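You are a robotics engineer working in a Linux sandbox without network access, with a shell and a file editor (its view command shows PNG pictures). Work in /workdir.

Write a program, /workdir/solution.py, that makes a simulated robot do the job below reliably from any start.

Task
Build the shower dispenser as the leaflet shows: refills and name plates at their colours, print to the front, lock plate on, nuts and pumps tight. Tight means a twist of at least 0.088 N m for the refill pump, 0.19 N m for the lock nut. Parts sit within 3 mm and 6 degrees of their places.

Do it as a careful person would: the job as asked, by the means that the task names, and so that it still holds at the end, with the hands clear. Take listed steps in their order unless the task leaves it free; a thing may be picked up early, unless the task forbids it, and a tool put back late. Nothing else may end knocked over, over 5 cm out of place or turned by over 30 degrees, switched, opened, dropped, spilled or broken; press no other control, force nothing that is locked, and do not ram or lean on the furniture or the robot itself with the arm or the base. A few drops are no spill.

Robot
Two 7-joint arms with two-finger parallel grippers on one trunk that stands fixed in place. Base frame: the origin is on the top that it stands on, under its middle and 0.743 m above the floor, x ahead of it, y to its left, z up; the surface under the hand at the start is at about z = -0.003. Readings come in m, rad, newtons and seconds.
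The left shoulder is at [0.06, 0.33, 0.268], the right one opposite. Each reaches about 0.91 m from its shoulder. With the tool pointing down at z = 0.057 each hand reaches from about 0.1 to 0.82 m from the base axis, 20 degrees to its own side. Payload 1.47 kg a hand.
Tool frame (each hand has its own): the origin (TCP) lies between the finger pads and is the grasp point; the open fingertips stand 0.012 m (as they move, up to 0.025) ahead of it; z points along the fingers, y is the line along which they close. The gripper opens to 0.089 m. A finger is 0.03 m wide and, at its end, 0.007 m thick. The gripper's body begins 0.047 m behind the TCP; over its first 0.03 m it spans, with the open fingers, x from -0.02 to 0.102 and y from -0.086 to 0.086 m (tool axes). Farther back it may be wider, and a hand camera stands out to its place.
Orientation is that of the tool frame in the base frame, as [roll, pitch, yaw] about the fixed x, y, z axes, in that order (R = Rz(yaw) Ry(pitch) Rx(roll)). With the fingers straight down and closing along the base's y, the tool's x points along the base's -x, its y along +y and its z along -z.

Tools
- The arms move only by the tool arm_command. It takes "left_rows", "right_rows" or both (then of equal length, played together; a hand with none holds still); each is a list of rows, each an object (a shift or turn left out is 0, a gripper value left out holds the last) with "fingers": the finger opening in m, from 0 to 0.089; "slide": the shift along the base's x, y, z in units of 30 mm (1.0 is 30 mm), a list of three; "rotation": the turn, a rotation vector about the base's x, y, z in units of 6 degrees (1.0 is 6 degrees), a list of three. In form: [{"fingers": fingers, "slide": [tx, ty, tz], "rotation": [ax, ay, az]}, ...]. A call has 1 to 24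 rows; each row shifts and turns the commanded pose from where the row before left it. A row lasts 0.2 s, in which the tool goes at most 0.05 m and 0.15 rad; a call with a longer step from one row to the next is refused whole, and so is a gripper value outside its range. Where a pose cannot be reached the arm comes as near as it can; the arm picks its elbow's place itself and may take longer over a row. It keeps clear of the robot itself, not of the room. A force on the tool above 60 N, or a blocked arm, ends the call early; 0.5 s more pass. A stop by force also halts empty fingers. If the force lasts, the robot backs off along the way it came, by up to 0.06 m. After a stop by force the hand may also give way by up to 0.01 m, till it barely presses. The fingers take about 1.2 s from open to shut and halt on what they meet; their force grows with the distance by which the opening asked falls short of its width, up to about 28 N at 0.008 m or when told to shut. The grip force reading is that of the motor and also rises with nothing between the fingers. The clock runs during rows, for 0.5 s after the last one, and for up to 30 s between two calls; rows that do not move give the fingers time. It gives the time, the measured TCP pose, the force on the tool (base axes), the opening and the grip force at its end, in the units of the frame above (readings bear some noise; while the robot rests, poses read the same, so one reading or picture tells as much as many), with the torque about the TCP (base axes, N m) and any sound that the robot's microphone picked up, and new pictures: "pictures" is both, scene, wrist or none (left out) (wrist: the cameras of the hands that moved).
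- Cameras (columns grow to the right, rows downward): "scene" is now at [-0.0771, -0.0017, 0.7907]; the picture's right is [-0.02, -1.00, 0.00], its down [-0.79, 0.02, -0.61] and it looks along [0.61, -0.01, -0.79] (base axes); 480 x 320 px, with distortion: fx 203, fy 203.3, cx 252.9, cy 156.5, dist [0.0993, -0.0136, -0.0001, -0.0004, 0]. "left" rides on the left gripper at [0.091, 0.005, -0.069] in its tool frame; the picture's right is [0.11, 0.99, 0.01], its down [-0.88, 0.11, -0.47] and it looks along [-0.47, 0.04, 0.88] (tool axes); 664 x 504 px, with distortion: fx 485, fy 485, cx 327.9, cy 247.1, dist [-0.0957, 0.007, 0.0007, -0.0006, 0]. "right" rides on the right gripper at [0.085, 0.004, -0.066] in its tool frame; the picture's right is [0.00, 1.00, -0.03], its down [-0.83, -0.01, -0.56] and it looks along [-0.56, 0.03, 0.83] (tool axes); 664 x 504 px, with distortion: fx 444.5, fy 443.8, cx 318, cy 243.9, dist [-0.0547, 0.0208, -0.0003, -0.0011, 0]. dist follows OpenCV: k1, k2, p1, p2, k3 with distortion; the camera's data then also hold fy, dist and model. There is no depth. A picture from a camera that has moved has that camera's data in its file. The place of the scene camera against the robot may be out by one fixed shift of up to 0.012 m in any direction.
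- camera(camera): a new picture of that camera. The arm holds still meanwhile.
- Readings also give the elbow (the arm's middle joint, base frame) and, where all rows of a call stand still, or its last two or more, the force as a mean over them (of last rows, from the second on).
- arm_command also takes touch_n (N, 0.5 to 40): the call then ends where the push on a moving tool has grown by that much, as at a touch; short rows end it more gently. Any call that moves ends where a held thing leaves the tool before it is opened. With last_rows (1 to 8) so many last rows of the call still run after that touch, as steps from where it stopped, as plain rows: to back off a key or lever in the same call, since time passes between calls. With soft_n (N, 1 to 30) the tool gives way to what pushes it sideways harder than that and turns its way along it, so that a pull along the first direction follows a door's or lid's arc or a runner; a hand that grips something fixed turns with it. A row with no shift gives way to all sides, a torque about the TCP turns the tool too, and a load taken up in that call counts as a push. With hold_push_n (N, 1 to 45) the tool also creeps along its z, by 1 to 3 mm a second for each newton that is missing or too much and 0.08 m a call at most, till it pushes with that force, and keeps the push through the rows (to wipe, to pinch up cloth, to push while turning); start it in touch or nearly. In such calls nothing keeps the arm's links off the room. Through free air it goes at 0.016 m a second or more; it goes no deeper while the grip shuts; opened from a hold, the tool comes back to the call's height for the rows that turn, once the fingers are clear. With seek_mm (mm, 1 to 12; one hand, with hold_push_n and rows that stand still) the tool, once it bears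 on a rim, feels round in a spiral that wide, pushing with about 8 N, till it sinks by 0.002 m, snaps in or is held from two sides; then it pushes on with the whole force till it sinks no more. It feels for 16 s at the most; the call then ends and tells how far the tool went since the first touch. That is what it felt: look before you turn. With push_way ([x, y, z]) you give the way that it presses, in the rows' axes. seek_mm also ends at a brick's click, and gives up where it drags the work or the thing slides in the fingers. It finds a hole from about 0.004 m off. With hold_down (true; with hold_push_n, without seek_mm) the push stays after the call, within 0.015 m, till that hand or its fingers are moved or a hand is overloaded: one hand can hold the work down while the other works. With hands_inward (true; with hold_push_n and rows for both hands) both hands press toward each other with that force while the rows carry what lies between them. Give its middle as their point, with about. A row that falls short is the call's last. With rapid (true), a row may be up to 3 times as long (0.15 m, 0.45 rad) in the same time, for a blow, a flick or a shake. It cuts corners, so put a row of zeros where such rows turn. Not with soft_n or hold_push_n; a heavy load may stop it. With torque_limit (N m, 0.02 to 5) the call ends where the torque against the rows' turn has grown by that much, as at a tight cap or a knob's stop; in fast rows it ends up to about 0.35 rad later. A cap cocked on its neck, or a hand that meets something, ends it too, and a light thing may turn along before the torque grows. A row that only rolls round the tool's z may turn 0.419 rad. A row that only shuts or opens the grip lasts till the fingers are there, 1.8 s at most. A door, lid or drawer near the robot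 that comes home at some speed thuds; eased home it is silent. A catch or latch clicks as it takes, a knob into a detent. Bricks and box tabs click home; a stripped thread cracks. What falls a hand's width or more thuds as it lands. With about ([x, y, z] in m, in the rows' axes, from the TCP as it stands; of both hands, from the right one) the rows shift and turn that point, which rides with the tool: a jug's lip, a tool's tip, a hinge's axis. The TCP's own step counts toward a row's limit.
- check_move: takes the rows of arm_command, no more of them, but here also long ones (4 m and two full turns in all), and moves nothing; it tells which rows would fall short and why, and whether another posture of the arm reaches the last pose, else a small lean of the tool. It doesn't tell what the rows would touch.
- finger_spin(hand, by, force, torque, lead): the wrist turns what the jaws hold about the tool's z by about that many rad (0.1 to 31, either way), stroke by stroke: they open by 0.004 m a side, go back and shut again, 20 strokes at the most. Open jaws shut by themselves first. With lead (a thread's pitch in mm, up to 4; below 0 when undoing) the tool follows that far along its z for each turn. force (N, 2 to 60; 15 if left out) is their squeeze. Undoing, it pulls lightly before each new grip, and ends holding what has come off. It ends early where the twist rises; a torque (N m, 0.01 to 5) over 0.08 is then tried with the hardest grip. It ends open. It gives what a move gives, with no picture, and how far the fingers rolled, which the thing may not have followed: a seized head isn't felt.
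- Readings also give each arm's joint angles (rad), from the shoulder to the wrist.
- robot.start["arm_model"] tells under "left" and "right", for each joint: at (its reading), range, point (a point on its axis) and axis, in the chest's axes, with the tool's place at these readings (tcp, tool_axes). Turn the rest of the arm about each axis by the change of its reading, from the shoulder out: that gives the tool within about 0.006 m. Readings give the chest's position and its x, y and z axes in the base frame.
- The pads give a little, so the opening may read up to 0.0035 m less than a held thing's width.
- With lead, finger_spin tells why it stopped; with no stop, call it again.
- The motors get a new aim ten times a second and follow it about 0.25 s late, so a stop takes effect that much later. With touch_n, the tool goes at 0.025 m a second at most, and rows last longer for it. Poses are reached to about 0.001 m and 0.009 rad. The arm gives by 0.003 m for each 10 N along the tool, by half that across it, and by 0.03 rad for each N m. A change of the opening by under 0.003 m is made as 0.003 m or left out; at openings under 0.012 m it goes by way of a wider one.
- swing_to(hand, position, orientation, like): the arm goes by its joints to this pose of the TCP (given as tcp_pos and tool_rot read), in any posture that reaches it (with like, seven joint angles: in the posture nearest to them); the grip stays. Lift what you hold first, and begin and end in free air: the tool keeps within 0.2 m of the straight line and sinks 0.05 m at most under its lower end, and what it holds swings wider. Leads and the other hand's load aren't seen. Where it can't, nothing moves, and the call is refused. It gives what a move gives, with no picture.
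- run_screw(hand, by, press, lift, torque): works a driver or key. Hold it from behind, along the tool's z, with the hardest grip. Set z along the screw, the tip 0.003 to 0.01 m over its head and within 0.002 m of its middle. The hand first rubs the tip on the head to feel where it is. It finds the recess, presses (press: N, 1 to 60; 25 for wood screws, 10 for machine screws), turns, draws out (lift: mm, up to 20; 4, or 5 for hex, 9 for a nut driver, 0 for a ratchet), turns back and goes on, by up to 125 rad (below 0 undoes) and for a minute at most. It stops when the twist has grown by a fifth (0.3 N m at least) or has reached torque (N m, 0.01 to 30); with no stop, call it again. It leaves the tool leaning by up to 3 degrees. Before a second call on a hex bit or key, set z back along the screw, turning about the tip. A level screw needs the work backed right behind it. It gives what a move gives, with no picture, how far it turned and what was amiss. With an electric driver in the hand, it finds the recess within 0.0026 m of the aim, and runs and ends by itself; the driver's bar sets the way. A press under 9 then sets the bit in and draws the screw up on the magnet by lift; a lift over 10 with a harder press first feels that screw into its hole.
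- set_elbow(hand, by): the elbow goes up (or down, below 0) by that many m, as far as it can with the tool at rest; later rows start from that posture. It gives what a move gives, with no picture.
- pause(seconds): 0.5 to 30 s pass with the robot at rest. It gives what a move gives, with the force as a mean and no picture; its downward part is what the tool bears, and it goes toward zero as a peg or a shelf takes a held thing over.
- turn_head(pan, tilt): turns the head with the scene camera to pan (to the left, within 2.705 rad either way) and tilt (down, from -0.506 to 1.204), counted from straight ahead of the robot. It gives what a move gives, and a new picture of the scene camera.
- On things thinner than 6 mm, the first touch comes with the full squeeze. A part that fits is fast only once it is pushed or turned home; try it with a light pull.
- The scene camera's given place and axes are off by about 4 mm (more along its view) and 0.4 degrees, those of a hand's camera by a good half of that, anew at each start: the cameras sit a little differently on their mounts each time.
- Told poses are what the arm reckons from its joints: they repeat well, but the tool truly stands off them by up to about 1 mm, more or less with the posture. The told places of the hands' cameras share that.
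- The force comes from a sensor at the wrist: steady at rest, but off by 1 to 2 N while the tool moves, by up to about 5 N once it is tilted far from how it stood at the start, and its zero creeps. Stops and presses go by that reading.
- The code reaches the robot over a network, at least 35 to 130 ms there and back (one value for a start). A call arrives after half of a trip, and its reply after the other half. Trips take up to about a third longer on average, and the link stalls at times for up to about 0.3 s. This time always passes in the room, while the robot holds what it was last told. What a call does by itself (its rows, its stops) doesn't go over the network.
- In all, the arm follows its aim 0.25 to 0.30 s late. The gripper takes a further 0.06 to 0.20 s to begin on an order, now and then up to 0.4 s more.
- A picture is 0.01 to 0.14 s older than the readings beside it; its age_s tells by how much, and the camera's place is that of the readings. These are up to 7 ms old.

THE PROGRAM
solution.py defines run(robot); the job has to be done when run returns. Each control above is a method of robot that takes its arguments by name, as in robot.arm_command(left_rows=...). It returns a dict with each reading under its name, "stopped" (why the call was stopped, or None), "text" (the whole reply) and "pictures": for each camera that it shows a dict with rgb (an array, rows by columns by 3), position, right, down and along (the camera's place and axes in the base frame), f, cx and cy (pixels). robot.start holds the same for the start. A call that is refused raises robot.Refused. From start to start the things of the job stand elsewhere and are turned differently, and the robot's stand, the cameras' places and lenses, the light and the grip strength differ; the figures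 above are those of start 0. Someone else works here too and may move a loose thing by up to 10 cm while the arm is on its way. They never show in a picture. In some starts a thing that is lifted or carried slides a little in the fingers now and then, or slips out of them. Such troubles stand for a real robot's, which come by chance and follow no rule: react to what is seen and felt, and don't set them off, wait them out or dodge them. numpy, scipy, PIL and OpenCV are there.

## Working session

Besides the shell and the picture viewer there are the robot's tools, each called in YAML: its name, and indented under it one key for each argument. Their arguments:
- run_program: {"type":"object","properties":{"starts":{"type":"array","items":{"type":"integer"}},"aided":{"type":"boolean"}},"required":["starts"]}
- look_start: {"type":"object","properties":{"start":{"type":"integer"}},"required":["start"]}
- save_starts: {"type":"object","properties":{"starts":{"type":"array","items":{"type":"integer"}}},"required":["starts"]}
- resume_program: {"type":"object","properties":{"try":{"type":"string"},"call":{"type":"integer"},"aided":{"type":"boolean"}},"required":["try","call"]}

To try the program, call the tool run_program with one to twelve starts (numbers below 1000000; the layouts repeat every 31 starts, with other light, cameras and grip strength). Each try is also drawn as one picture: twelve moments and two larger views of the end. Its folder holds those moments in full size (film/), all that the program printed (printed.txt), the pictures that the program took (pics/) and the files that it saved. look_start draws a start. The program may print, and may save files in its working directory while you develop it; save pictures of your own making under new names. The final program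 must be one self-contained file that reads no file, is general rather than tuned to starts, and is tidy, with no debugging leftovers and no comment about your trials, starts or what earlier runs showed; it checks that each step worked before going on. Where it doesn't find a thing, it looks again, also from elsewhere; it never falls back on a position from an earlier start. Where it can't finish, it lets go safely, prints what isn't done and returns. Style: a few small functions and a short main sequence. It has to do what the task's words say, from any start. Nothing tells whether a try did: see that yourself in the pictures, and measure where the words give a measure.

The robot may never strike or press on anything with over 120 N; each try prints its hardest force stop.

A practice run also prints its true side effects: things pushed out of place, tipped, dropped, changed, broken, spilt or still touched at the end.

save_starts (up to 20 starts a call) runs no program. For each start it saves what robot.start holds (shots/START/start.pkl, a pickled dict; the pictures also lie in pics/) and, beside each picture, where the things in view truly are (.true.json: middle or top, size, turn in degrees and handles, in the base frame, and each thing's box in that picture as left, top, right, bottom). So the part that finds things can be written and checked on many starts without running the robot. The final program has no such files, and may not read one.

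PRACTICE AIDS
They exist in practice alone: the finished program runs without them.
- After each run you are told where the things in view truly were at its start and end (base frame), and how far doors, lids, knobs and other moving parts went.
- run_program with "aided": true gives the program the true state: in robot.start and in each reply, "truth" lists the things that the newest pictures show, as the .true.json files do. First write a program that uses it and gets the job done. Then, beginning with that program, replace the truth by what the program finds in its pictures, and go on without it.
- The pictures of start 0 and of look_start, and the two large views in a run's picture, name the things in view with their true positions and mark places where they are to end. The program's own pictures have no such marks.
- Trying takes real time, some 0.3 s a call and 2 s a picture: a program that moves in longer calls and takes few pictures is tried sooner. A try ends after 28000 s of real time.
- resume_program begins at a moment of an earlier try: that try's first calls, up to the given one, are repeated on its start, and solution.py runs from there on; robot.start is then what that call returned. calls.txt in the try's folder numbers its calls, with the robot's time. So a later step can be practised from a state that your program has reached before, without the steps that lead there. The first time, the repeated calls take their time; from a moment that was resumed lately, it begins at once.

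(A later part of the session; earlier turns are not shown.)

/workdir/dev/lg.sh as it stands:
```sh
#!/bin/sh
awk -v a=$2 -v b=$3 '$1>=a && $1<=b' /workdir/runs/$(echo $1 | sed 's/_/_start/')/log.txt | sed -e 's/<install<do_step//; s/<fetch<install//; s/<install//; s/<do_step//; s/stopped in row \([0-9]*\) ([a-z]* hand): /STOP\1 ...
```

run_program:
  starts: [37,41,42,43,45,49,52,54,55,57,58,34]

```text
start 37: the program ran to its end; ended at 245 s after 160 calls; force stops 0; side effects: none; picture: runs/024_start37/film.png
truly, at the start (base frame, m): dispenser stand middle [0.515, 0.0, 0.062], turned 30.0 degrees; shampoo refill middle [0.503, -0.249, 0.059], turned -56.0 degrees; shampoo plate middle [0.413, -0.174, 0.017], turned -98.0 degrees; conditioner refill middle [0.582, -0.257, 0.059], turned 122.0 degrees; conditioner plate middle [0.496, -0.18, 0.017], turned -102.0 degrees; body wash refill middle [0.425, -0.275, 0.059], turned 135.0 degrees; body wash plate middle [0.572, -0.168, 0.017], turned 82.0 degrees; lock plate middle [0.564, 0.355, 0.016], turned -9.0 degrees; lock nut middle [0.594, 0.259, 0.009], turned 156.0 degrees; lock nut middle [0.496, 0.28, 0.009], turned -42.0 degrees; refill pump middle [0.636, 0.227, 0.049], turned 85.0 degrees; refill pump middle [0.556, 0.234, 0.049], turned 85.0 degrees; refill pump middle [0.477, 0.241, 0.049], turned 85.0 degrees; shower dispenser leaflet middle [0.222, -0.008, 0.131], turned 94.0 degrees; pump tray middle [0.558, 0.29, 0.031], turned 85.0 degrees; bottle tray middle [0.505, -0.222, 0.005], turned 87.0 degrees
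truly, at the end (base frame, m): dispenser stand middle [0.515, 0.0, 0.062], turned 30.0 degrees; shampoo refill middle [0.503, -0.249, 0.059], turned -56.0 degrees; shampoo plate middle [0.413, -0.174, 0.017], turned -98.0 degrees; conditioner refill middle [0.582, -0.257, 0.059], turned 122.0 degrees; conditioner plate middle [0.496, -0.18, 0.017], turned -102.0 degrees; body wash refill middle [0.425, -0.275, 0.059], turned 135.0 degrees; body wash plate middle [0.572, -0.168, 0.017], turned 82.0 degrees; lock plate middle [0.564, 0.355, 0.016], turned -9.0 degrees; lock nut middle [0.594, 0.259, 0.009], turned 156.0 degrees; lock nut middle [0.496, 0.28, 0.009], turned -42.0 degrees; refill pump middle [0.636, 0.227, 0.049], turned 85.0 degrees; refill pump middle [0.556, 0.234, 0.049], turned 85.0 degrees; refill pump middle [0.477, 0.241, 0.049], turned 85.0 degrees; yellow t-shirt middle [0.351, -0.458, 0.031], its own corners (two of the hem, then the upper outer ends) [[0.348, -0.379, 0.0], [0.355, -0.451, 0.0], [0.251, -0.505, 0.0], [0.429, -0.406, 0.0]], the middle of its top edge [0.326, -0.541, 0.004], 20% lying open
56 Once more, as it found no way there; nothing moved.
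107 Once more, as it found no way there; nothing moved.
158 Stopped, as it found no way there; nothing moved. Not fitted: all parts.
160 clock 244.9 cpu 39

start 41: the program ran to its end; ended at 1821 s after 962 calls; force stops 0; side effects: none; picture: runs/024_start41/film.png
truly, at the start (base frame, m): dispenser stand middle [0.541, -0.001, 0.068], turned 54.0 degrees; shampoo refill middle [0.371, -0.279, 0.064], turned 66.0 degrees; shampoo plate middle [0.445, -0.192, 0.018], turned 84.0 degrees; conditioner refill middle [0.433, -0.303, 0.064], turned -126.0 degrees; conditioner plate middle [0.533, -0.201, 0.018], turned -90.0 degrees; body wash refill middle [0.553, -0.305, 0.064], turned -7.0 degrees; body wash plate middle [0.383, -0.181, 0.018], turned -92.0 degrees; lock plate middle [0.472, 0.349, 0.016], turned -160.0 degrees; lock nut middle [0.533, 0.267, 0.009], turned -172.0 degrees; lock nut middle [0.451, 0.243, 0.009], turned -122.0 degrees; refill pump middle [0.606, 0.25, 0.053], turned 117.0 degrees; refill pump middle [0.522, 0.222, 0.053], turned 94.0 degrees; refill pump middle [0.437, 0.194, 0.053], turned 141.0 degrees; shower dispenser leaflet middle [0.19, 0.072, 0.13], turned 86.0 degrees; bottle tray middle [0.451, -0.251, 0.004], turned 85.0 degrees; pump tray middle [0.499, 0.28, 0.033], turned 108.0 degrees
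truly, at the end (base frame, m): dispenser stand middle [0.541, -0.001, 0.068], turned 54.0 degrees; shampoo refill middle [0.495, -0.04, 0.074], turned 54.0 degrees; shampoo plate middle [0.54, -0.073, 0.028], turned 55.0 degrees; conditioner refill middle [0.529, 0.008, 0.074], turned 54.0 degrees; body wash refill middle [0.564, 0.055, 0.074], turned 54.0 degrees; body wash plate middle [0.61, 0.024, 0.028], turned 54.0 degrees; lock plate middle [0.529, 0.008, 0.118], turned 54.0 degrees; lock nut middle [0.469, -0.076, 0.129], turned 57.0 degrees; lock nut middle [0.589, 0.092, 0.129], turned -118.0 degrees; refill pump middle [0.607, 0.25, 0.053], turned 119.0 degrees; refill pump middle [0.491, -0.038, 0.121], turned -114.0 degrees; refill pump middle [0.567, 0.053, 0.119], turned 54.0 degrees; yellow t-shirt middle [0.269, -0.472, 0.029], its own corners (two of the hem, then the upper outer ends) [[0.269, -0.393, -0.002], [0.273, -0.465, -0.002], [0.167, -0.514, -0.002], [0.349, -0.422, -0.002]], the middle of its top edge [0.241, -0.554, 0.002], 20% lying open; bottle tray middle [0.451, -0.251, 0.004], turned 85.0 degrees; shower dispenser leaflet middle [0.19, 0.072, 0.13], turned 86.0 degrees; pump tray middle [0.499, 0.28, 0.033], turned 108.0 degrees
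268 Once more, as the purple name plate does not go into its seat.
793 Once more, as the left arm fell short.
811 Once more, as stopped in row 3 (left hand): the force on the tool changed by as much as was asked; the commanded pose now lies on the row's line, as far along as the tool
816 Once more, as stopped in row 3 (left hand): the force on the tool changed by as much as was asked; the commanded pose now lies on the row's line, as far along as the tool
849 Once more, as stopped in row 3 (left hand): the force on the tool changed by as much as was asked; the commanded pose now lies on the row's line, as far along as the tool
867 Once more, as stopped in row 3 (left hand): the force on the tool changed by as much as was asked; the commanded pose now lies on the row's line, as far along as the tool
872 Once more, as stopped in row 3 (left hand): the force on the tool changed by as much as was asked; the commanded pose now lies on the row's line, as far along as the tool
905 Once more, as stopped in row 3 (left hand): the force on the tool changed by as much as was asked; the commanded pose now lies on the row's line, as far along as the tool
923 Once more, as stopped in row 3 (left hand): the force on the tool changed by as much as was asked; the commanded pose now lies on the row's line, as far along as the tool
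928 Once more, as stopped in row 3 (left hand): the force on the tool changed by as much as was asked; the commanded pose now lies on the row's line, as far along as the tool
961 Stopped, as stopped in row 3 (left hand): the force on the tool changed by as much as was asked; the commanded pose now lies on the row's line, as far along as the tool g
962 clock 1820.9 cpu 110

start 42: the program ran to its end; ended at 912 s after 507 calls; force stops 0; side effects: none; picture: runs/024_start42/film.png
truly, at the start (base frame, m): dispenser stand middle [0.585, 0.028, 0.07], turned 168.0 degrees; shampoo refill middle [0.608, -0.31, 0.065], turned -1.0 degrees; shampoo plate middle [0.537, -0.226, 0.02], turned -85.0 degrees; conditioner refill middle [0.441, -0.326, 0.065], turned -29.0 degrees; conditioner plate middle [0.446, -0.214, 0.02], turned 102.0 degrees; body wash refill middle [0.524, -0.307, 0.065], turned -49.0 degrees; body wash plate middle [0.613, -0.212, 0.02], turned -102.0 degrees; lock plate middle [0.583, 0.32, 0.018], turned -28.0 degrees; lock nut middle [0.615, 0.237, 0.011], turned 99.0 degrees; lock nut middle [0.55, 0.244, 0.011], turned 4.0 degrees; refill pump middle [0.66, 0.175, 0.054], turned 101.0 degrees; refill pump middle [0.572, 0.188, 0.054], turned 81.0 degrees; refill pump middle [0.484, 0.201, 0.054], turned 53.0 degrees; shower dispenser leaflet middle [0.226, -0.061, 0.131], turned 87.0 degrees; bottle tray middle [0.548, -0.256, 0.006], turned 89.0 degrees; yellow t-shirt middle [0.353, -0.482, 0.031], its own corners (two of the hem, then the upper outer ends) [[0.351, -0.402, 0.0], [0.357, -0.475, 0.0], [0.253, -0.527, 0.0], [0.432, -0.429, 0.0]], the middle of its top edge [0.328, -0.564, 0.004], 20% lying open
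truly, at the end (base frame, m): dispenser stand middle [0.585, 0.028, 0.07], turned 168.0 degrees; shampoo refill middle [0.64, 0.002, 0.076], turned 168.0 degrees; shampoo plate middle [0.652, 0.057, 0.03], turned 168.0 degrees; conditioner refill middle [0.582, 0.014, 0.076], turned 168.0 degrees; conditioner plate middle [0.593, 0.069, 0.03], turned 168.0 degrees; body wash refill middle [0.523, 0.027, 0.076], turned 168.0 degrees; body wash plate middle [0.536, 0.082, 0.03], turned 168.0 degrees; lock plate middle [0.584, 0.317, 0.018], turned -28.0 degrees; lock nut middle [0.615, 0.237, 0.011], turned 99.0 degrees; lock nut middle [0.55, 0.244, 0.011], turned 4.0 degrees; refill pump middle [0.66, 0.175, 0.054], turned 101.0 degrees; refill pump middle [0.572, 0.188, 0.054], turned 81.0 degrees; refill pump middle [0.484, 0.201, 0.054], turned 53.0 degrees; yellow t-shirt middle [0.353, -0.482, 0.031], its own corners (two of the hem, then the upper outer ends) [[0.351, -0.402, 0.0], [0.357, -0.475, 0.0], [0.253, -0.527, 0.0], [0.432, -0.429, 0.0]], the middle of its top edge [0.328, -0.564, 0.004], 20% lying open; shower dispenser leaflet middle [0.226, -0.061, 0.131], turned 87.0 degrees
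274 Once more, as stopped (right hand): the held thing left the tool; the commanded pose is now the measured one.
323 Once more, as the stand is not where it was expected.
326 Once more, as the stand is not where it was expected.
356 Once more, as the stand is not where it was expected.
373 Once more, as the stand is not where it was expected.
376 Once more, as the stand is not where it was expected.
406 Once more, as the stand is not where it was expected.
423 Once more, as the stand is not where it was expected.
426 Once more, as the stand is not where it was expected.
456 Once more, as the stand is not where it was expected.
473 Once more, as the stand is not where it was expected.
476 Once more, as the stand is not where it was expected.
506 Stopped, as the stand is not where it was expected. Not fitted: lock plate, brass nut, brass nut, pump, pump, pump.
507 clock 912.3 cpu 130

start 43: the program ran to its end; ended at 60 s after 38 calls; force stops 0; side effects: none; picture: runs/024_start43/film.png
truly, at the start (base frame, m): dispenser stand middle [0.478, -0.11, 0.055], turned -33.0 degrees; shampoo refill middle [0.583, -0.366, 0.051], turned 131.0 degrees; shampoo plate middle [0.413, -0.25, 0.01], turned -101.0 degrees; conditioner refill middle [0.47, -0.382, 0.051], turned 16.0 degrees; conditioner plate middle [0.519, -0.272, 0.01], turned 78.0 degrees; body wash refill middle [0.394, -0.349, 0.051], turned -126.0 degrees; body wash plate middle [0.569, -0.282, 0.01], turned 90.0 degrees; lock plate middle [0.519, 0.258, 0.009], turned 9.0 degrees; lock nut middle [0.539, 0.186, 0.002], turned 133.0 degrees; lock nut middle [0.47, 0.2, 0.002], turned 68.0 degrees; refill pump middle [0.612, 0.14, 0.041], turned 93.0 degrees; refill pump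 middle [0.533, 0.136, 0.041], turned 93.0 degrees; refill pump middle [0.454, 0.132, 0.041], turned 93.0 degrees; bottle tray middle [0.496, -0.324, -0.002], turned 77.0 degrees; shower dispenser leaflet middle [0.203, 0.037, 0.124], turned 93.0 degrees; pump tray middle [0.527, 0.192, 0.024], turned 93.0 degrees
truly, at the end (base frame, m): dispenser stand middle [0.478, -0.11, 0.055], turned -33.0 degrees; shampoo refill middle [0.583, -0.366, 0.051], turned 131.0 degrees; shampoo plate middle [0.413, -0.25, 0.01], turned -101.0 degrees; conditioner refill middle [0.47, -0.382, 0.051], turned 16.0 degrees; conditioner plate middle [0.519, -0.272, 0.01], turned 78.0 degrees; body wash refill middle [0.394, -0.349, 0.051], turned -126.0 degrees; body wash plate middle [0.569, -0.282, 0.01], turned 90.0 degrees; lock plate middle [0.519, 0.258, 0.009], turned 9.0 degrees; lock nut middle [0.539, 0.186, 0.002], turned 133.0 degrees; lock nut middle [0.47, 0.2, 0.002], turned 68.0 degrees; refill pump middle [0.612, 0.14, 0.041], turned 93.0 degrees; refill pump middle [0.533, 0.136, 0.041], turned 93.0 degrees; refill pump middle [0.454, 0.132, 0.041], turned 93.0 degrees; yellow t-shirt middle [0.341, -0.561, 0.023], its own corners (two of the hem, then the upper outer ends) [[0.337, -0.482, -0.007], [0.345, -0.554, -0.007], [0.242, -0.61, -0.008], [0.418, -0.507, -0.008]], the middle of its top edge [0.318, -0.645, -0.004], 20% lying open; bottle tray middle [0.496, -0.324, -0.002], turned 77.0 degrees
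17 Once more, as it found no way there; nothing moved.
27 Once more, as it found no way there; nothing moved.
37 Stopped, as it found no way there; nothing moved. Not fitted: all parts.
38 clock 60.3 cpu 13

start 45: the program ran to its end; ended at 1106 s after 537 calls; force stops 0; side effects: none; picture: runs/024_start45/film.png
truly, at the start (base frame, m): dispenser stand middle [0.543, 0.017, 0.065], turned -21.0 degrees; shampoo refill middle [0.441, -0.302, 0.061], turned 43.0 degrees; shampoo plate middle [0.541, -0.19, 0.015], turned 87.0 degrees; conditioner refill middle [0.628, -0.289, 0.061], turned 12.0 degrees; conditioner plate middle [0.608, -0.19, 0.015], turned -85.0 degrees; body wash refill middle [0.55, -0.274, 0.061], turned -101.0 degrees; body wash plate middle [0.426, -0.194, 0.015], turned -85.0 degrees; lock plate middle [0.479, 0.339, 0.014], turned 171.0 degrees; lock nut middle [0.497, 0.274, 0.006], turned -10.0 degrees; lock nut middle [0.401, 0.271, 0.006], turned -151.0 degrees; refill pump middle [0.569, 0.21, 0.05], turned 91.0 degrees; refill pump middle [0.48, 0.208, 0.05], turned 82.0 degrees; refill pump middle [0.391, 0.208, 0.05], turned 132.0 degrees; bottle tray middle [0.533, -0.233, 0.002], turned 95.0 degrees; pump tray middle [0.476, 0.271, 0.031], turned 91.0 degrees; shower dispenser leaflet middle [0.19, 0.006, 0.127], turned 89.0 degrees
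truly, at the end (base frame, m): dispenser stand middle [0.543, 0.018, 0.065], turned -21.0 degrees; shampoo refill middle [0.493, 0.053, 0.072], turned -20.0 degrees; shampoo plate middle [0.472, 0.0, 0.026], turned -20.0 degrees; conditioner refill middle [0.548, 0.032, 0.072], turned -21.0 degrees; conditioner plate middle [0.528, -0.022, 0.026], turned -20.0 degrees; body wash refill middle [0.603, 0.01, 0.072], turned -21.0 degrees; body wash plate middle [0.584, -0.041, 0.026], turned -20.0 degrees; lock plate middle [0.549, 0.032, 0.116], turned 159.0 degrees; lock nut middle [0.523, 0.214, 0.006], turned -6.0 degrees; lock nut middle [0.645, -0.005, 0.127], turned -80.0 degrees; refill pump middle [0.569, 0.21, 0.05], turned 91.0 degrees; refill pump middle [0.48, 0.208, 0.05], turned 82.0 degrees; refill pump middle [0.391, 0.208, 0.05], turned 132.0 degrees; yellow t-shirt middle [0.372, -0.492, 0.026], its own corners (two of the hem, then the upper outer ends) [[0.361, -0.413, -0.004], [0.376, -0.484, -0.004], [0.278, -0.549, -0.005], [0.444, -0.431, -0.005]], the middle of its top edge [0.357, -0.577, -0.001], 20% lying open; pump tray middle [0.476, 0.271, 0.031], turned 91.0 degrees
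420 Once more, as the brass nut is not where it was expected.
458 Once more, as no hand can take the brass nut to its seat.
484 Once more, as no hand can take the brass nut to its seat.
510 Once more, as no hand can take the brass nut to its seat.
536 Stopped, as no hand can take the brass nut to its seat. Not fitted: brass nut, pump, pump, pump.
537 clock 1105.9 cpu 525

start 49: the program ran to its end; ended at 1414 s after 862 calls; force stops 0; side effects: none; picture: runs/024_start49/film.png
truly, at the start (base frame, m): dispenser stand middle [0.585, -0.094, 0.061], turned 168.0 degrees; shampoo refill middle [0.547, -0.331, 0.058], turned -133.0 degrees; shampoo plate middle [0.559, -0.237, 0.017], turned -85.0 degrees; conditioner refill middle [0.618, -0.304, 0.058], turned -3.0 degrees; conditioner plate middle [0.455, -0.227, 0.017], turned 102.0 degrees; body wash refill middle [0.444, -0.302, 0.058], turned 11.0 degrees; body wash plate middle [0.643, -0.213, 0.017], turned -96.0 degrees; lock plate middle [0.519, 0.263, 0.015], turned 25.0 degrees; lock nut middle [0.533, 0.205, 0.009], turned -168.0 degrees; lock nut middle [0.503, 0.183, 0.009], turned 100.0 degrees; refill pump middle [0.608, 0.148, 0.048], turned 114.0 degrees; refill pump middle [0.53, 0.141, 0.048], turned 94.0 degrees; refill pump middle [0.451, 0.135, 0.048], turned 94.0 degrees; pump tray middle [0.522, 0.197, 0.031], turned 94.0 degrees; bottle tray middle [0.546, -0.274, 0.005], turned 87.0 degrees; shower dispenser leaflet middle [0.217, -0.004, 0.131], turned 106.0 degrees
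truly, at the end (base frame, m): dispenser stand middle [0.587, -0.096, 0.061], turned 167.0 degrees; shampoo refill middle [0.635, -0.121, 0.067], turned 167.0 degrees; conditioner refill middle [0.585, -0.109, 0.067], turned 168.0 degrees; body wash refill middle [0.533, -0.097, 0.067], turned 167.0 degrees; body wash plate middle [0.543, -0.048, 0.026], turned 168.0 degrees; lock plate middle [0.585, -0.109, 0.106], turned 167.0 degrees; lock nut middle [0.502, 0.184, 0.009], turned 92.0 degrees; refill pump middle [0.609, 0.147, 0.048], turned 114.0 degrees; refill pump middle [0.529, 0.141, 0.048], turned 94.0 degrees; refill pump middle [0.451, 0.135, 0.048], turned 94.0 degrees; yellow t-shirt middle [0.371, -0.547, 0.03], its own corners (two of the hem, then the upper outer ends) [[0.364, -0.468, -0.001], [0.375, -0.54, -0.001], [0.274, -0.599, -0.001], [0.446, -0.49, -0.001]], the middle of its top edge [0.35, -0.631, 0.003], 20% lying open
309 Once more, as stopped in row 4 (left hand): the held thing left the tool; the commanded pose is now the measured one.
314 Once more, as the lock plate has left the fingers.
340 Once more, as the lock plate has left the fingers.
355 Once more, as stopped (left hand): the held thing left the tool; the commanded pose is now the measured one.
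359 Once more, as the lock plate has left the fingers.
384 Once more, as the lock plate has left the fingers.
712 Once more, as stopped in row 3 (right hand): the held thing left the tool; the commanded pose is now the measured one.
741 Once more, as the brass nut does not go into its seat.
754 Once more, as the brass nut does not go into its seat.
795 Once more, as the brass nut does not go into its seat.
828 Once more, as the brass nut is not where it was expected.
861 Stopped, as the brass nut is not where it was expected. Not fitted: brass nut, brass nut, pump, pump, pump.
862 clock 1414.2 cpu 138

start 52: the program ran to its end; ended at 755 s after 378 calls; force stops 0; side effects: none; picture: runs/024_start52/film.png
truly, at the start (base frame, m): dispenser stand middle [0.572, -0.015, 0.057], turned 104.0 degrees; shampoo refill middle [0.593, -0.283, 0.053], turned 25.0 degrees; shampoo plate middle [0.484, -0.238, 0.011], turned -77.0 degrees; conditioner refill middle [0.528, -0.326, 0.053], turned -144.0 degrees; conditioner plate middle [0.564, -0.221, 0.011], turned -91.0 degrees; body wash refill middle [0.425, -0.326, 0.053], turned 17.0 degrees; body wash plate middle [0.41, -0.212, 0.011], turned -81.0 degrees; lock plate middle [0.496, 0.34, 0.01], turned -165.0 degrees; lock nut middle [0.543, 0.294, 0.003], turned 109.0 degrees; lock nut middle [0.456, 0.254, 0.003], turned -81.0 degrees; refill pump middle [0.55, 0.209, 0.039], turned 82.0 degrees; refill pump middle [0.494, 0.221, 0.043], turned 87.0 degrees; refill pump middle [0.412, 0.224, 0.043], turned 46.0 degrees; bottle tray middle [0.513, -0.272, -0.001], turned 99.0 degrees; shower dispenser leaflet middle [0.206, -0.03, 0.125], turned 98.0 degrees; pump tray middle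 [0.494, 0.279, 0.026], turned 87.0 degrees
truly, at the end (base frame, m): dispenser stand middle [0.571, -0.016, 0.057], turned 106.0 degrees; shampoo refill middle [0.574, -0.072, 0.063], turned 106.0 degrees; conditioner refill middle [0.559, -0.02, 0.063], turned 106.0 degrees; conditioner plate middle [0.608, -0.005, 0.021], turned 106.0 degrees; body wash refill middle [0.544, 0.033, 0.063], turned 106.0 degrees; body wash plate middle [0.648, 0.047, -0.005], turned 107.0 degrees; lock plate middle [0.496, 0.34, 0.01], turned -165.0 degrees; lock nut middle [0.543, 0.294, 0.003], turned 109.0 degrees; lock nut middle [0.456, 0.254, 0.003], turned -81.0 degrees; refill pump middle [0.55, 0.209, 0.039], turned 82.0 degrees; refill pump middle [0.494, 0.221, 0.043], turned 87.0 degrees; refill pump middle [0.412, 0.224, 0.043], turned 46.0 degrees; yellow t-shirt middle [0.393, -0.502, 0.024], its own corners (two of the hem, then the upper outer ends) [[0.38, -0.424, -0.006], [0.396, -0.495, -0.007], [0.3, -0.562, -0.007], [0.463, -0.44, -0.007]], the middle of its top edge [0.379, -0.588, -0.003], 20% lying open; pump tray middle [0.494, 0.279, 0.026], turned 87.0 degrees
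185 Once more, as it found no way there; nothing moved.
224 Once more, as the purple name plate does not go into its seat.
237 Once more, as the purple name plate does not go into its seat.
276 Once more, as the teal name plate does not go into its seat.
277 Once more, as the left arm fell short.
317 Once more, as the teal name plate is not in its place.
337 Once more, as no teal name plate is to be seen.
357 Once more, as no teal name plate is to be seen.
377 Stopped, as no teal name plate is to be seen. Not fitted: teal name plate, lock plate, brass nut, brass nut, pump, pump, pump.
378 clock 755.4 cpu 109

start 54: the program ran to its end; ended at 1424 s after 734 calls; force stops 0; side effects: none; picture: runs/024_start54/film.png
truly, at the start (base frame, m): dispenser stand middle [0.552, -0.021, 0.066], turned -145.0 degrees; shampoo refill middle [0.504, -0.32, 0.062], turned 136.0 degrees; shampoo plate middle [0.5, -0.228, 0.016], turned 100.0 degrees; conditioner refill middle [0.429, -0.345, 0.062], turned 3.0 degrees; conditioner plate middle [0.585, -0.226, 0.016], turned 95.0 degrees; body wash refill middle [0.592, -0.316, 0.062], turned 6.0 degrees; body wash plate middle [0.416, -0.232, 0.016], turned 92.0 degrees; lock plate middle [0.536, 0.338, 0.015], turned 12.0 degrees; lock nut middle [0.544, 0.241, 0.008], turned -130.0 degrees; lock nut middle [0.473, 0.245, 0.008], turned -40.0 degrees; refill pump middle [0.601, 0.186, 0.051], turned 79.0 degrees; refill pump middle [0.513, 0.202, 0.051], turned 79.0 degrees; refill pump middle [0.427, 0.218, 0.051], turned 100.0 degrees; pump tray middle [0.521, 0.264, 0.032], turned 79.0 degrees; bottle tray middle [0.518, -0.279, 0.003], turned 91.0 degrees; shower dispenser leaflet middle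 [0.21, -0.026, 0.128], turned 97.0 degrees
truly, at the end (base frame, m): dispenser stand middle [0.552, -0.021, 0.066], turned -145.0 degrees; shampoo refill middle [0.609, 0.0, 0.073], turned -146.0 degrees; shampoo plate middle [0.578, 0.047, 0.027], turned -145.0 degrees; conditioner refill middle [0.56, -0.033, 0.073], turned -145.0 degrees; conditioner plate middle [0.529, 0.013, 0.027], turned -145.0 degrees; body wash refill middle [0.512, -0.066, 0.073], turned -145.0 degrees; body wash plate middle [0.479, -0.022, 0.027], turned -145.0 degrees; lock plate middle [0.56, -0.033, 0.117], turned 34.0 degrees; lock nut middle [0.645, 0.026, 0.127], turned 19.0 degrees; lock nut middle [0.476, -0.092, 0.127], turned 107.0 degrees; refill pump middle [0.51, -0.063, 0.118], turned -145.0 degrees; refill pump middle [0.557, -0.03, 0.118], turned -142.0 degrees; refill pump middle [0.607, 0.003, 0.118], turned -143.0 degrees; yellow t-shirt middle [0.317, -0.504, 0.027], its own corners (two of the hem, then the upper outer ends) [[0.315, -0.425, -0.003], [0.322, -0.497, -0.003], [0.218, -0.55, -0.003], [0.396, -0.451, -0.003]], the middle of its top edge [0.293, -0.587, 0.001], 20% lying open
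278 Once more, as the stand is not where it was expected.
281 Once more, as the stand is not where it was expected.
312 Once more, as the stand is not where it was expected.
732 The dispenser is built.
734 clock 1423.8 cpu 92

start 55: the program ran to its end; ended at 908 s after 492 calls; force stops 0; side effects: none; picture: runs/024_start55/film.png
truly, at the start (base frame, m): dispenser stand middle [0.473, 0.09, 0.064], turned 102.0 degrees; shampoo refill middle [0.601, -0.207, 0.06], turned -16.0 degrees; shampoo plate middle [0.57, -0.109, 0.014], turned -93.0 degrees; conditioner refill middle [0.512, -0.223, 0.06], turned -163.0 degrees; conditioner plate middle [0.516, -0.103, 0.014], turned 94.0 degrees; body wash refill middle [0.428, -0.227, 0.06], turned -162.0 degrees; body wash plate middle [0.401, -0.118, 0.014], turned 88.0 degrees; lock plate middle [0.539, 0.427, 0.013], turned 162.0 degrees; lock nut middle [0.538, 0.325, 0.005], turned -10.0 degrees; lock nut middle [0.46, 0.39, 0.005], turned 73.0 degrees; refill pump middle [0.562, 0.263, 0.049], turned 63.0 degrees; refill pump middle [0.482, 0.303, 0.049], turned 63.0 degrees; refill pump middle [0.403, 0.343, 0.049], turned 63.0 degrees; bottle tray middle [0.503, -0.165, 0.001], turned 92.0 degrees; shower dispenser leaflet middle [0.171, 0.017, 0.126], turned 84.0 degrees; pump tray middle [0.507, 0.36, 0.03], turned 63.0 degrees
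truly, at the end (base frame, m): dispenser stand middle [0.473, 0.09, 0.064], turned 102.0 degrees; shampoo refill middle [0.472, 0.028, 0.071], turned 103.0 degrees; shampoo plate middle [0.527, 0.04, 0.025], turned 102.0 degrees; conditioner refill middle [0.459, 0.086, 0.071], turned 103.0 degrees; conditioner plate middle [0.513, 0.099, 0.025], turned 102.0 degrees; body wash refill middle [0.447, 0.145, 0.071], turned 103.0 degrees; body wash plate middle [0.502, 0.156, 0.025], turned 102.0 degrees; lock plate middle [0.458, 0.087, 0.115], turned -78.0 degrees; lock nut middle [0.538, 0.325, 0.005], turned -10.0 degrees; lock nut middle [0.46, 0.39, 0.005], turned 73.0 degrees; refill pump middle [0.562, 0.263, 0.049], turned 63.0 degrees; refill pump middle [0.482, 0.303, 0.049], turned 63.0 degrees; refill pump middle [0.403, 0.343, 0.049], turned 63.0 degrees; yellow t-shirt middle [0.298, -0.389, 0.025], its own corners (two of the hem, then the upper outer ends) [[0.297, -0.31, -0.005], [0.302, -0.383, -0.005], [0.197, -0.434, -0.005], [0.377, -0.338, -0.005]], the middle of its top edge [0.271, -0.472, -0.002], 20% lying open; pump tray middle [0.507, 0.36, 0.03], turned 63.0 degrees
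274 Once more, as the stand is not where it was expected.
277 Once more, as the stand is not where it was expected.
307 Once more, as the stand is not where it was expected.
363 Once more, as the lock plate is not in its place.
407 Once more, as no hand can take the lock plate to its seat.
435 Once more, as no hand can take the lock plate to its seat.
463 Once more, as no hand can take the lock plate to its seat.
491 Stopped, as no hand can take the lock plate to its seat. Not fitted: lock plate, brass nut, brass nut, pump, pump, pump.
492 clock 907.5 cpu 157

start 57: the program ran to its end; ended at 745 s after 413 calls; force stops 0; side effects: none; picture: runs/024_start57/film.png
truly, at the start (base frame, m): dispenser stand middle [0.578, -0.002, 0.068], turned 161.0 degrees; shampoo refill middle [0.58, -0.268, 0.064], turned 179.0 degrees; shampoo plate middle [0.462, -0.155, 0.019], turned -94.0 degrees; conditioner refill middle [0.371, -0.288, 0.064], turned -171.0 degrees; conditioner plate middle [0.383, -0.151, 0.019], turned -111.0 degrees; body wash refill middle [0.477, -0.254, 0.064], turned -30.0 degrees; body wash plate middle [0.549, -0.189, 0.019], turned -93.0 degrees; lock plate middle [0.545, 0.351, 0.018], turned -178.0 degrees; lock nut middle [0.577, 0.303, 0.011], turned -142.0 degrees; lock nut middle [0.49, 0.266, 0.011], turned 8.0 degrees; refill pump middle [0.644, 0.226, 0.053], turned 95.0 degrees; refill pump middle [0.558, 0.218, 0.053], turned 95.0 degrees; refill pump middle [0.473, 0.21, 0.053], turned 94.0 degrees; bottle tray middle [0.482, -0.224, 0.006], turned 88.0 degrees; shower dispenser leaflet middle [0.242, 0.105, 0.132], turned 84.0 degrees; pump tray middle [0.549, 0.278, 0.034], turned 95.0 degrees
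truly, at the end (base frame, m): dispenser stand middle [0.578, 0.0, 0.068], turned 162.0 degrees; shampoo refill middle [0.629, -0.032, 0.074], turned 162.0 degrees; shampoo plate middle [0.646, 0.02, 0.029], turned 162.0 degrees; conditioner refill middle [0.574, -0.014, 0.074], turned 162.0 degrees; conditioner plate middle [0.591, 0.038, 0.029], turned 162.0 degrees; body wash refill middle [0.52, 0.004, 0.074], turned 162.0 degrees; body wash plate middle [0.536, 0.056, 0.029], turned 162.0 degrees; lock plate middle [0.573, -0.014, 0.117], turned 162.0 degrees; lock nut middle [0.577, 0.303, 0.011], turned -142.0 degrees; lock nut middle [0.669, -0.044, 0.134], turned 75.0 degrees; refill pump middle [0.644, 0.226, 0.053], turned 95.0 degrees; refill pump middle [0.558, 0.218, 0.053], turned 95.0 degrees; refill pump middle [0.473, 0.21, 0.053], turned 94.0 degrees; yellow t-shirt middle [0.304, -0.469, 0.031], its own corners (two of the hem, then the upper outer ends) [[0.305, -0.39, 0.0], [0.308, -0.462, 0.0], [0.202, -0.51, 0.0], [0.385, -0.42, 0.0]], the middle of its top edge [0.275, -0.55, 0.004], 20% lying open; shower dispenser leaflet middle [0.242, 0.105, 0.132], turned 84.0 degrees; bottle tray middle [0.482, -0.224, 0.006], turned 88.0 degrees
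334 Once more, as stopped in row 2 (left hand): the force on the tool changed by as much as was asked; the commanded pose now lies on the row's line, as far along as the tool
360 Once more, as the brass nut is not where it was expected.
386 Once more, as the brass nut is not where it was expected.
412 Stopped, as the brass nut is not where it was expected. Not fitted: brass nut, brass nut, pump, pump, pump.
413 clock 744.9 cpu 105

start 58: the program ran to its end; ended at 1795 s after 932 calls; force stops 0; side effects: none; picture: runs/024_start58/film.png
truly, at the start (base frame, m): dispenser stand middle [0.513, 0.056, 0.068], turned -29.0 degrees; shampoo refill middle [0.362, -0.226, 0.064], turned -66.0 degrees; shampoo plate middle [0.48, -0.137, 0.019], turned -89.0 degrees; conditioner refill middle [0.531, -0.243, 0.064], turned -156.0 degrees; conditioner plate middle [0.355, -0.138, 0.019], turned -104.0 degrees; body wash refill middle [0.449, -0.223, 0.064], turned -34.0 degrees; body wash plate middle [0.555, -0.142, 0.019], turned -92.0 degrees; lock plate middle [0.53, 0.362, 0.018], turned 175.0 degrees; lock nut middle [0.555, 0.26, 0.011], turned 26.0 degrees; lock nut middle [0.462, 0.288, 0.011], turned 144.0 degrees; refill pump middle [0.595, 0.219, 0.053], turned 79.0 degrees; refill pump middle [0.51, 0.236, 0.053], turned 105.0 degrees; refill pump middle [0.425, 0.253, 0.053], turned 79.0 degrees; pump tray middle [0.519, 0.297, 0.035], turned 79.0 degrees; bottle tray middle [0.467, -0.19, 0.006], turned 88.0 degrees; shower dispenser leaflet middle [0.2, 0.07, 0.132], turned 86.0 degrees
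truly, at the end (base frame, m): dispenser stand middle [0.513, 0.057, 0.068], turned -29.0 degrees; shampoo refill middle [0.47, 0.098, 0.075], turned -29.0 degrees; shampoo plate middle [0.443, 0.049, 0.03], turned -29.0 degrees; conditioner refill middle [0.52, 0.07, 0.075], turned -30.0 degrees; conditioner plate middle [0.493, 0.021, 0.03], turned -29.0 degrees; body wash refill middle [0.571, 0.041, 0.075], turned -30.0 degrees; body wash plate middle [0.545, -0.007, 0.03], turned -29.0 degrees; lock plate middle [0.52, 0.07, 0.118], turned 151.0 degrees; lock nut middle [0.431, 0.118, 0.128], turned -81.0 degrees; lock nut middle [0.609, 0.021, 0.128], turned 33.0 degrees; refill pump middle [0.468, 0.094, 0.119], turned -26.0 degrees; refill pump middle [0.518, 0.067, 0.119], turned -31.0 degrees; refill pump middle [0.569, 0.038, 0.119], turned -30.0 degrees; yellow t-shirt middle [0.26, -0.412, 0.031], its own corners (two of the hem, then the upper outer ends) [[0.265, -0.332, 0.0], [0.265, -0.405, 0.0], [0.156, -0.449, 0.0], [0.343, -0.366, 0.0]], the middle of its top edge [0.228, -0.492, 0.004], 20% lying open; shower dispenser leaflet middle [0.2, 0.07, 0.132], turned 86.0 degrees; pump tray middle [0.519, 0.297, 0.035], turned 79.0 degrees
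264 Once more, as stopped in row 5 (left hand): the held thing left the tool; the commanded pose is now the measured one.
268 Once more, as the lock plate has left the fingers.
293 Once more, as the lock plate has left the fingers.
930 The dispenser is built.
932 clock 1795.0 cpu 95

start 34: the program ran to its end; ended at 715 s after 372 calls; force stops 0; side effects: none; picture: runs/024_start34/film.png
truly, at the start (base frame, m): dispenser stand middle [0.582, -0.073, 0.062], turned 169.0 degrees; shampoo refill middle [0.587, -0.335, 0.058], turned 134.0 degrees; shampoo plate middle [0.599, -0.249, 0.017], turned 85.0 degrees; conditioner refill middle [0.513, -0.324, 0.058], turned 108.0 degrees; conditioner plate middle [0.414, -0.232, 0.017], turned 74.0 degrees; body wash refill middle [0.419, -0.305, 0.058], turned -50.0 degrees; body wash plate middle [0.499, -0.255, 0.017], turned -100.0 degrees; lock plate middle [0.534, 0.274, 0.016], turned -179.0 degrees; lock nut middle [0.559, 0.199, 0.009], turned 124.0 degrees; lock nut middle [0.483, 0.207, 0.009], turned 130.0 degrees; refill pump middle [0.612, 0.159, 0.048], turned 62.0 degrees; refill pump middle [0.533, 0.16, 0.048], turned 100.0 degrees; refill pump middle [0.454, 0.16, 0.048], turned 90.0 degrees; pump tray middle [0.53, 0.216, 0.031], turned 90.0 degrees; shower dispenser leaflet middle [0.233, -0.028, 0.131], turned 82.0 degrees; bottle tray middle [0.505, -0.287, 0.005], turned 83.0 degrees
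truly, at the end (base frame, m): dispenser stand middle [0.582, -0.074, 0.062], turned 169.0 degrees; shampoo refill middle [0.632, -0.097, 0.068], turned 169.0 degrees; conditioner refill middle [0.58, -0.086, 0.068], turned 169.0 degrees; body wash refill middle [0.528, -0.076, 0.068], turned 169.0 degrees; body wash plate middle [0.475, -0.251, 0.005], turned -72.0 degrees; lock plate middle [0.534, 0.274, 0.016], turned -179.0 degrees; lock nut middle [0.559, 0.199, 0.009], turned 124.0 degrees; lock nut middle [0.483, 0.207, 0.009], turned 130.0 degrees; refill pump middle [0.612, 0.159, 0.048], turned 62.0 degrees; refill pump middle [0.533, 0.16, 0.048], turned 100.0 degrees; refill pump middle [0.454, 0.16, 0.048], turned 90.0 degrees; yellow t-shirt middle [0.353, -0.519, 0.03], its own corners (two of the hem, then the upper outer ends) [[0.347, -0.44, 0.0], [0.357, -0.512, 0.0], [0.256, -0.569, 0.0], [0.429, -0.463, 0.0]], the middle of its top edge [0.332, -0.603, 0.004], 20% lying open; bottle tray middle [0.505, -0.287, 0.005], turned 83.0 degrees
245 Once more, as the right arm fell short.
271 Once more, as the teal name plate does not go into its seat.
272 Once more, as the right arm fell short.
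313 Once more, as the teal name plate does not go into its seat.
351 Once more, as the teal name plate is not where it was expected.
371 Stopped, as no teal name plate is to be seen. Not fitted: teal name plate, lock plate, brass nut, brass nut, pump, pump, pump.
372 clock 715.1 cpu 106
```

```bash
cd /workdir && dev/lg.sh 024_58 255 265 150; dev/lg.sh 024_58 299 309 150| grep -v swing; echo; dev/lg.sh 024_42 264 274 150 | grep -v "grip<look"; echo;  dev/lg.sh 024_49 352 356 150
```

```text
256 492 FIT inspect<run<run lock plate 0.95 [529.8 361.8 15.3] [175.2 0. ] d [0.2 0.1 0. ] [0. 0. 0.]
256 492 PLAN ('left', 'lock plate', array([180., 0.]), [(array([12. , 64.7]), '-0.2'), (array([9.5, 64.7]), '0.0')]) dt0.0
257 495 swing<fly<travel l [529.3 361.4 220. ] y-4.7 F [-0.3, 0.4, 0.2] T 0.0 w88.8 [-0. 0. -0.1 2.1 -0. 1.1 -0.1] 
258 496 grip<pick<run l [529.3 361.5 220. ] y-4.6 F [-0.3, 0.3, -0.1] T -0.01 w64.8 
259 503 move<descend<pick l [530. 362. 55.2] y-4.6 F [-0.4, 0.7, 0.3] T 0.0 w64.8 
261 504 FIT pick<run<run lock plate 0.95 [529.9 361.9 15.4] [175.3 0. ] d [0.1 0. 0.1] [0. 0. 0.]
262 506 move<pick<run l [530. 361.8 37.3] y-4.6 F [-0.2, 0.3, 0.0] T 0.0 w64.8 
263 508 grip<pick<run l [529.8 361.7 37.2] y-4.6 F [-0.5, 0.4, 0.2] T 0.0 w40.8 
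264 510 move<fly<travel l [529.4 361.9 161. ] y-4.6 F [-0.3, 0.4, -0.1] T -0.01 w29.1 STOP5 the held thing left the tool; the commanded pose is now th
264 510 SETBACK move<fly<travel STOP5 the held thing left the tool; the commanded pose is now the measured one
264 510 ## Once more, as STOP5 the held thing left the tool; the commanded pose is now the measured one.
265 511 move<fly<travel l [528.9 361.5 220.4] y-4.6 F [-0.3, 0.3, 0.1] T -0.01 w0.0 
299 566 FIT inspect<run<run lock plate 0.97 [528.9 361.4 15. ] [175.1 0. ] d [-0.2 -0.1 0.1] [0. 0. 0.]
299 566 PLAN ('left', 'lock plate', array([180., 0.]), [(array([12. , 64.7]), '-0.2'), (array([9.5, 64.7]), '0.0')]) dt0.0
301 570 grip<pick<run l [529.4 361.4 219.8] y-5.1 F [-0.2, 0.6, 0.3] T 0.0 w64.5 
302 577 move<descend<pick l [528.3 361.1 54.7] y-5.1 F [0.0, 0.4, 0.3] T 0.0 w64.5 
304 578 FIT pick<run<run lock plate 0.93 [529. 361.5 15.4] [175.1 0. ] d [0.1 0.1 0.3] [0. 0. 0.]
305 580 move<pick<run l [529.1 361.1 37.6] y-5.1 F [0.0, 0.5, 0.3] T 0.0 w64.5 
306 582 grip<pick<run l [529. 361.1 37.6] y-5.0 F [-0.4, 0.5, 1.0] T 0.0 w40.8 
307 584 move<fly<travel l [528.4 361.4 219.9] y-5.0 F [0.2, 0.6, -1.1] T -0.01 w40.8 

265 470 swing<fly<park r [289.3 -369.9 380.2] y-45.8 F [-0.2, -0.4, -0.7] T 0.0 w88.7 [-0.2 -0.8 0. 2.3 0. 1.7 0.6] 
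266 472 swing<fly<travel l [480.4 369.9 339.9] y89.8 F [-0.1, -0.2, 0.3] T 0.0 w88.7 [-0.1 -0.2 0. 1.9 0. 1.4 1.5] 
269 475 swing<fly<travel l [610.1 239.7 340.1] y0.0 F [-0.5, -0.1, 0.5] T -0.01 w88.7 [0.1 0.3 0. 1.4 -0. 1.5 0.2] 
272 478 swing<fly<travel l [479.5 109.9 339.5] y-90.3 F [-0.2, -0.2, 0.3] T -0.01 w88.7 [0.4 -0. 0.1 1.7 0. 1.4 -1.1] 
274 479 FIT survey<run<run stand 0.76 [582.2 13.6 -0.3] [167.6 0. ] d [0.8 -1.9 0.3] [0. 0. -0.1]
274 479 FIT detect<survey<run lock plate 0.88 [584. 319.1 15.9] [152. 0.] d [0. -0.9 -0.3] [0. 0. 0.1]
274 479 FIT detect<survey<run pump 0.77 [656.8 173.9 59.8] [101.9 0. ] d [0.8 -0.1 0.6] [0. 0. -2.3]
274 479 FIT detect<survey<run pump 0.74 [568.8 188.3 59.8] [81.4 0. ] d [0.8 0.3 0.6] [0. 0. 0.3]
274 479 FIT detect<survey<run pump 0.73 [481.8 202.9 59.5] [55.3 0. ] d [-0.2 -1.1 0.3] [0. 0. -2.6]
274 479 FIT detect<survey<run orange name plate 0.93 [455.3 -95.8 -0.1] [0.5 0. ] d [13.3 -3.8 -3. ] [0. 0. 0.5]
274 479 FIT detect<survey<run brass nut 0.80 [614.8 236.9 4.2] [0.1 0. ] d [0.8 0.9 1.3] [0. 0. 0.1]
274 479 FIT detect<survey<run brass nut 0.74 [550.5 243.9 3.8] [-0. 0.] d [0.5 -0.1 0.9] [0. 0. -0.]
274 479 SURVEY ['lock plate', 'pump', 'pump', 'pump', 'orange name plate', 'brass nut', 'brass nut'] dt13
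274 479 ## Once more, as stopped (right hand): the held thing left the tool; the commanded pose is now the measured one.
274 479 PLAN ('left', 'orange name plate', array([-90. , 5.7]), [(array([12. , 69.7]), '-0.7'), (array([2.2, 50.1]), '1.7')]) dt0.4

352 653 move<pick<run l [518. 263.9 35.8] y22.3 F [0.0, -0.3, 0.4] T 0.01 w60.8 
353 655 grip<pick<run l [517.9 263.9 35.6] y22.3 F [-0.1, -0.3, 0.9] T 0.01 w37.2 
354 657 move<fly<travel l [517.8 264.1 219.7] y22.2 F [0.2, -0.5, -1.0] T 0.01 w37.2 
355 659 swing<fly<travel l [580.9 134.1 238.9] y8.7 F [-2.6, -4.9, -2.1] T 0.03 w5.2 [0.3 0.3 0. 1.6 0. 1.2 0.5] stopped (left hand): the held thing l
355 659 SETBACK swing<fly<travel stopped (left hand): the held thing left the tool; the commanded pose is now the measured one
355 659 ## Once more, as stopped (left hand): the held thing left the tool; the commanded pose is now the measured one.
356 661 swing<fly<travel l [573.4 -99.7 220.3] y-11.4 F [0.1, -0.1, 0.3] T 0.01 w0.0 [0.7 0.8 0. 0.9 -0. 1.4 0.5] 
```

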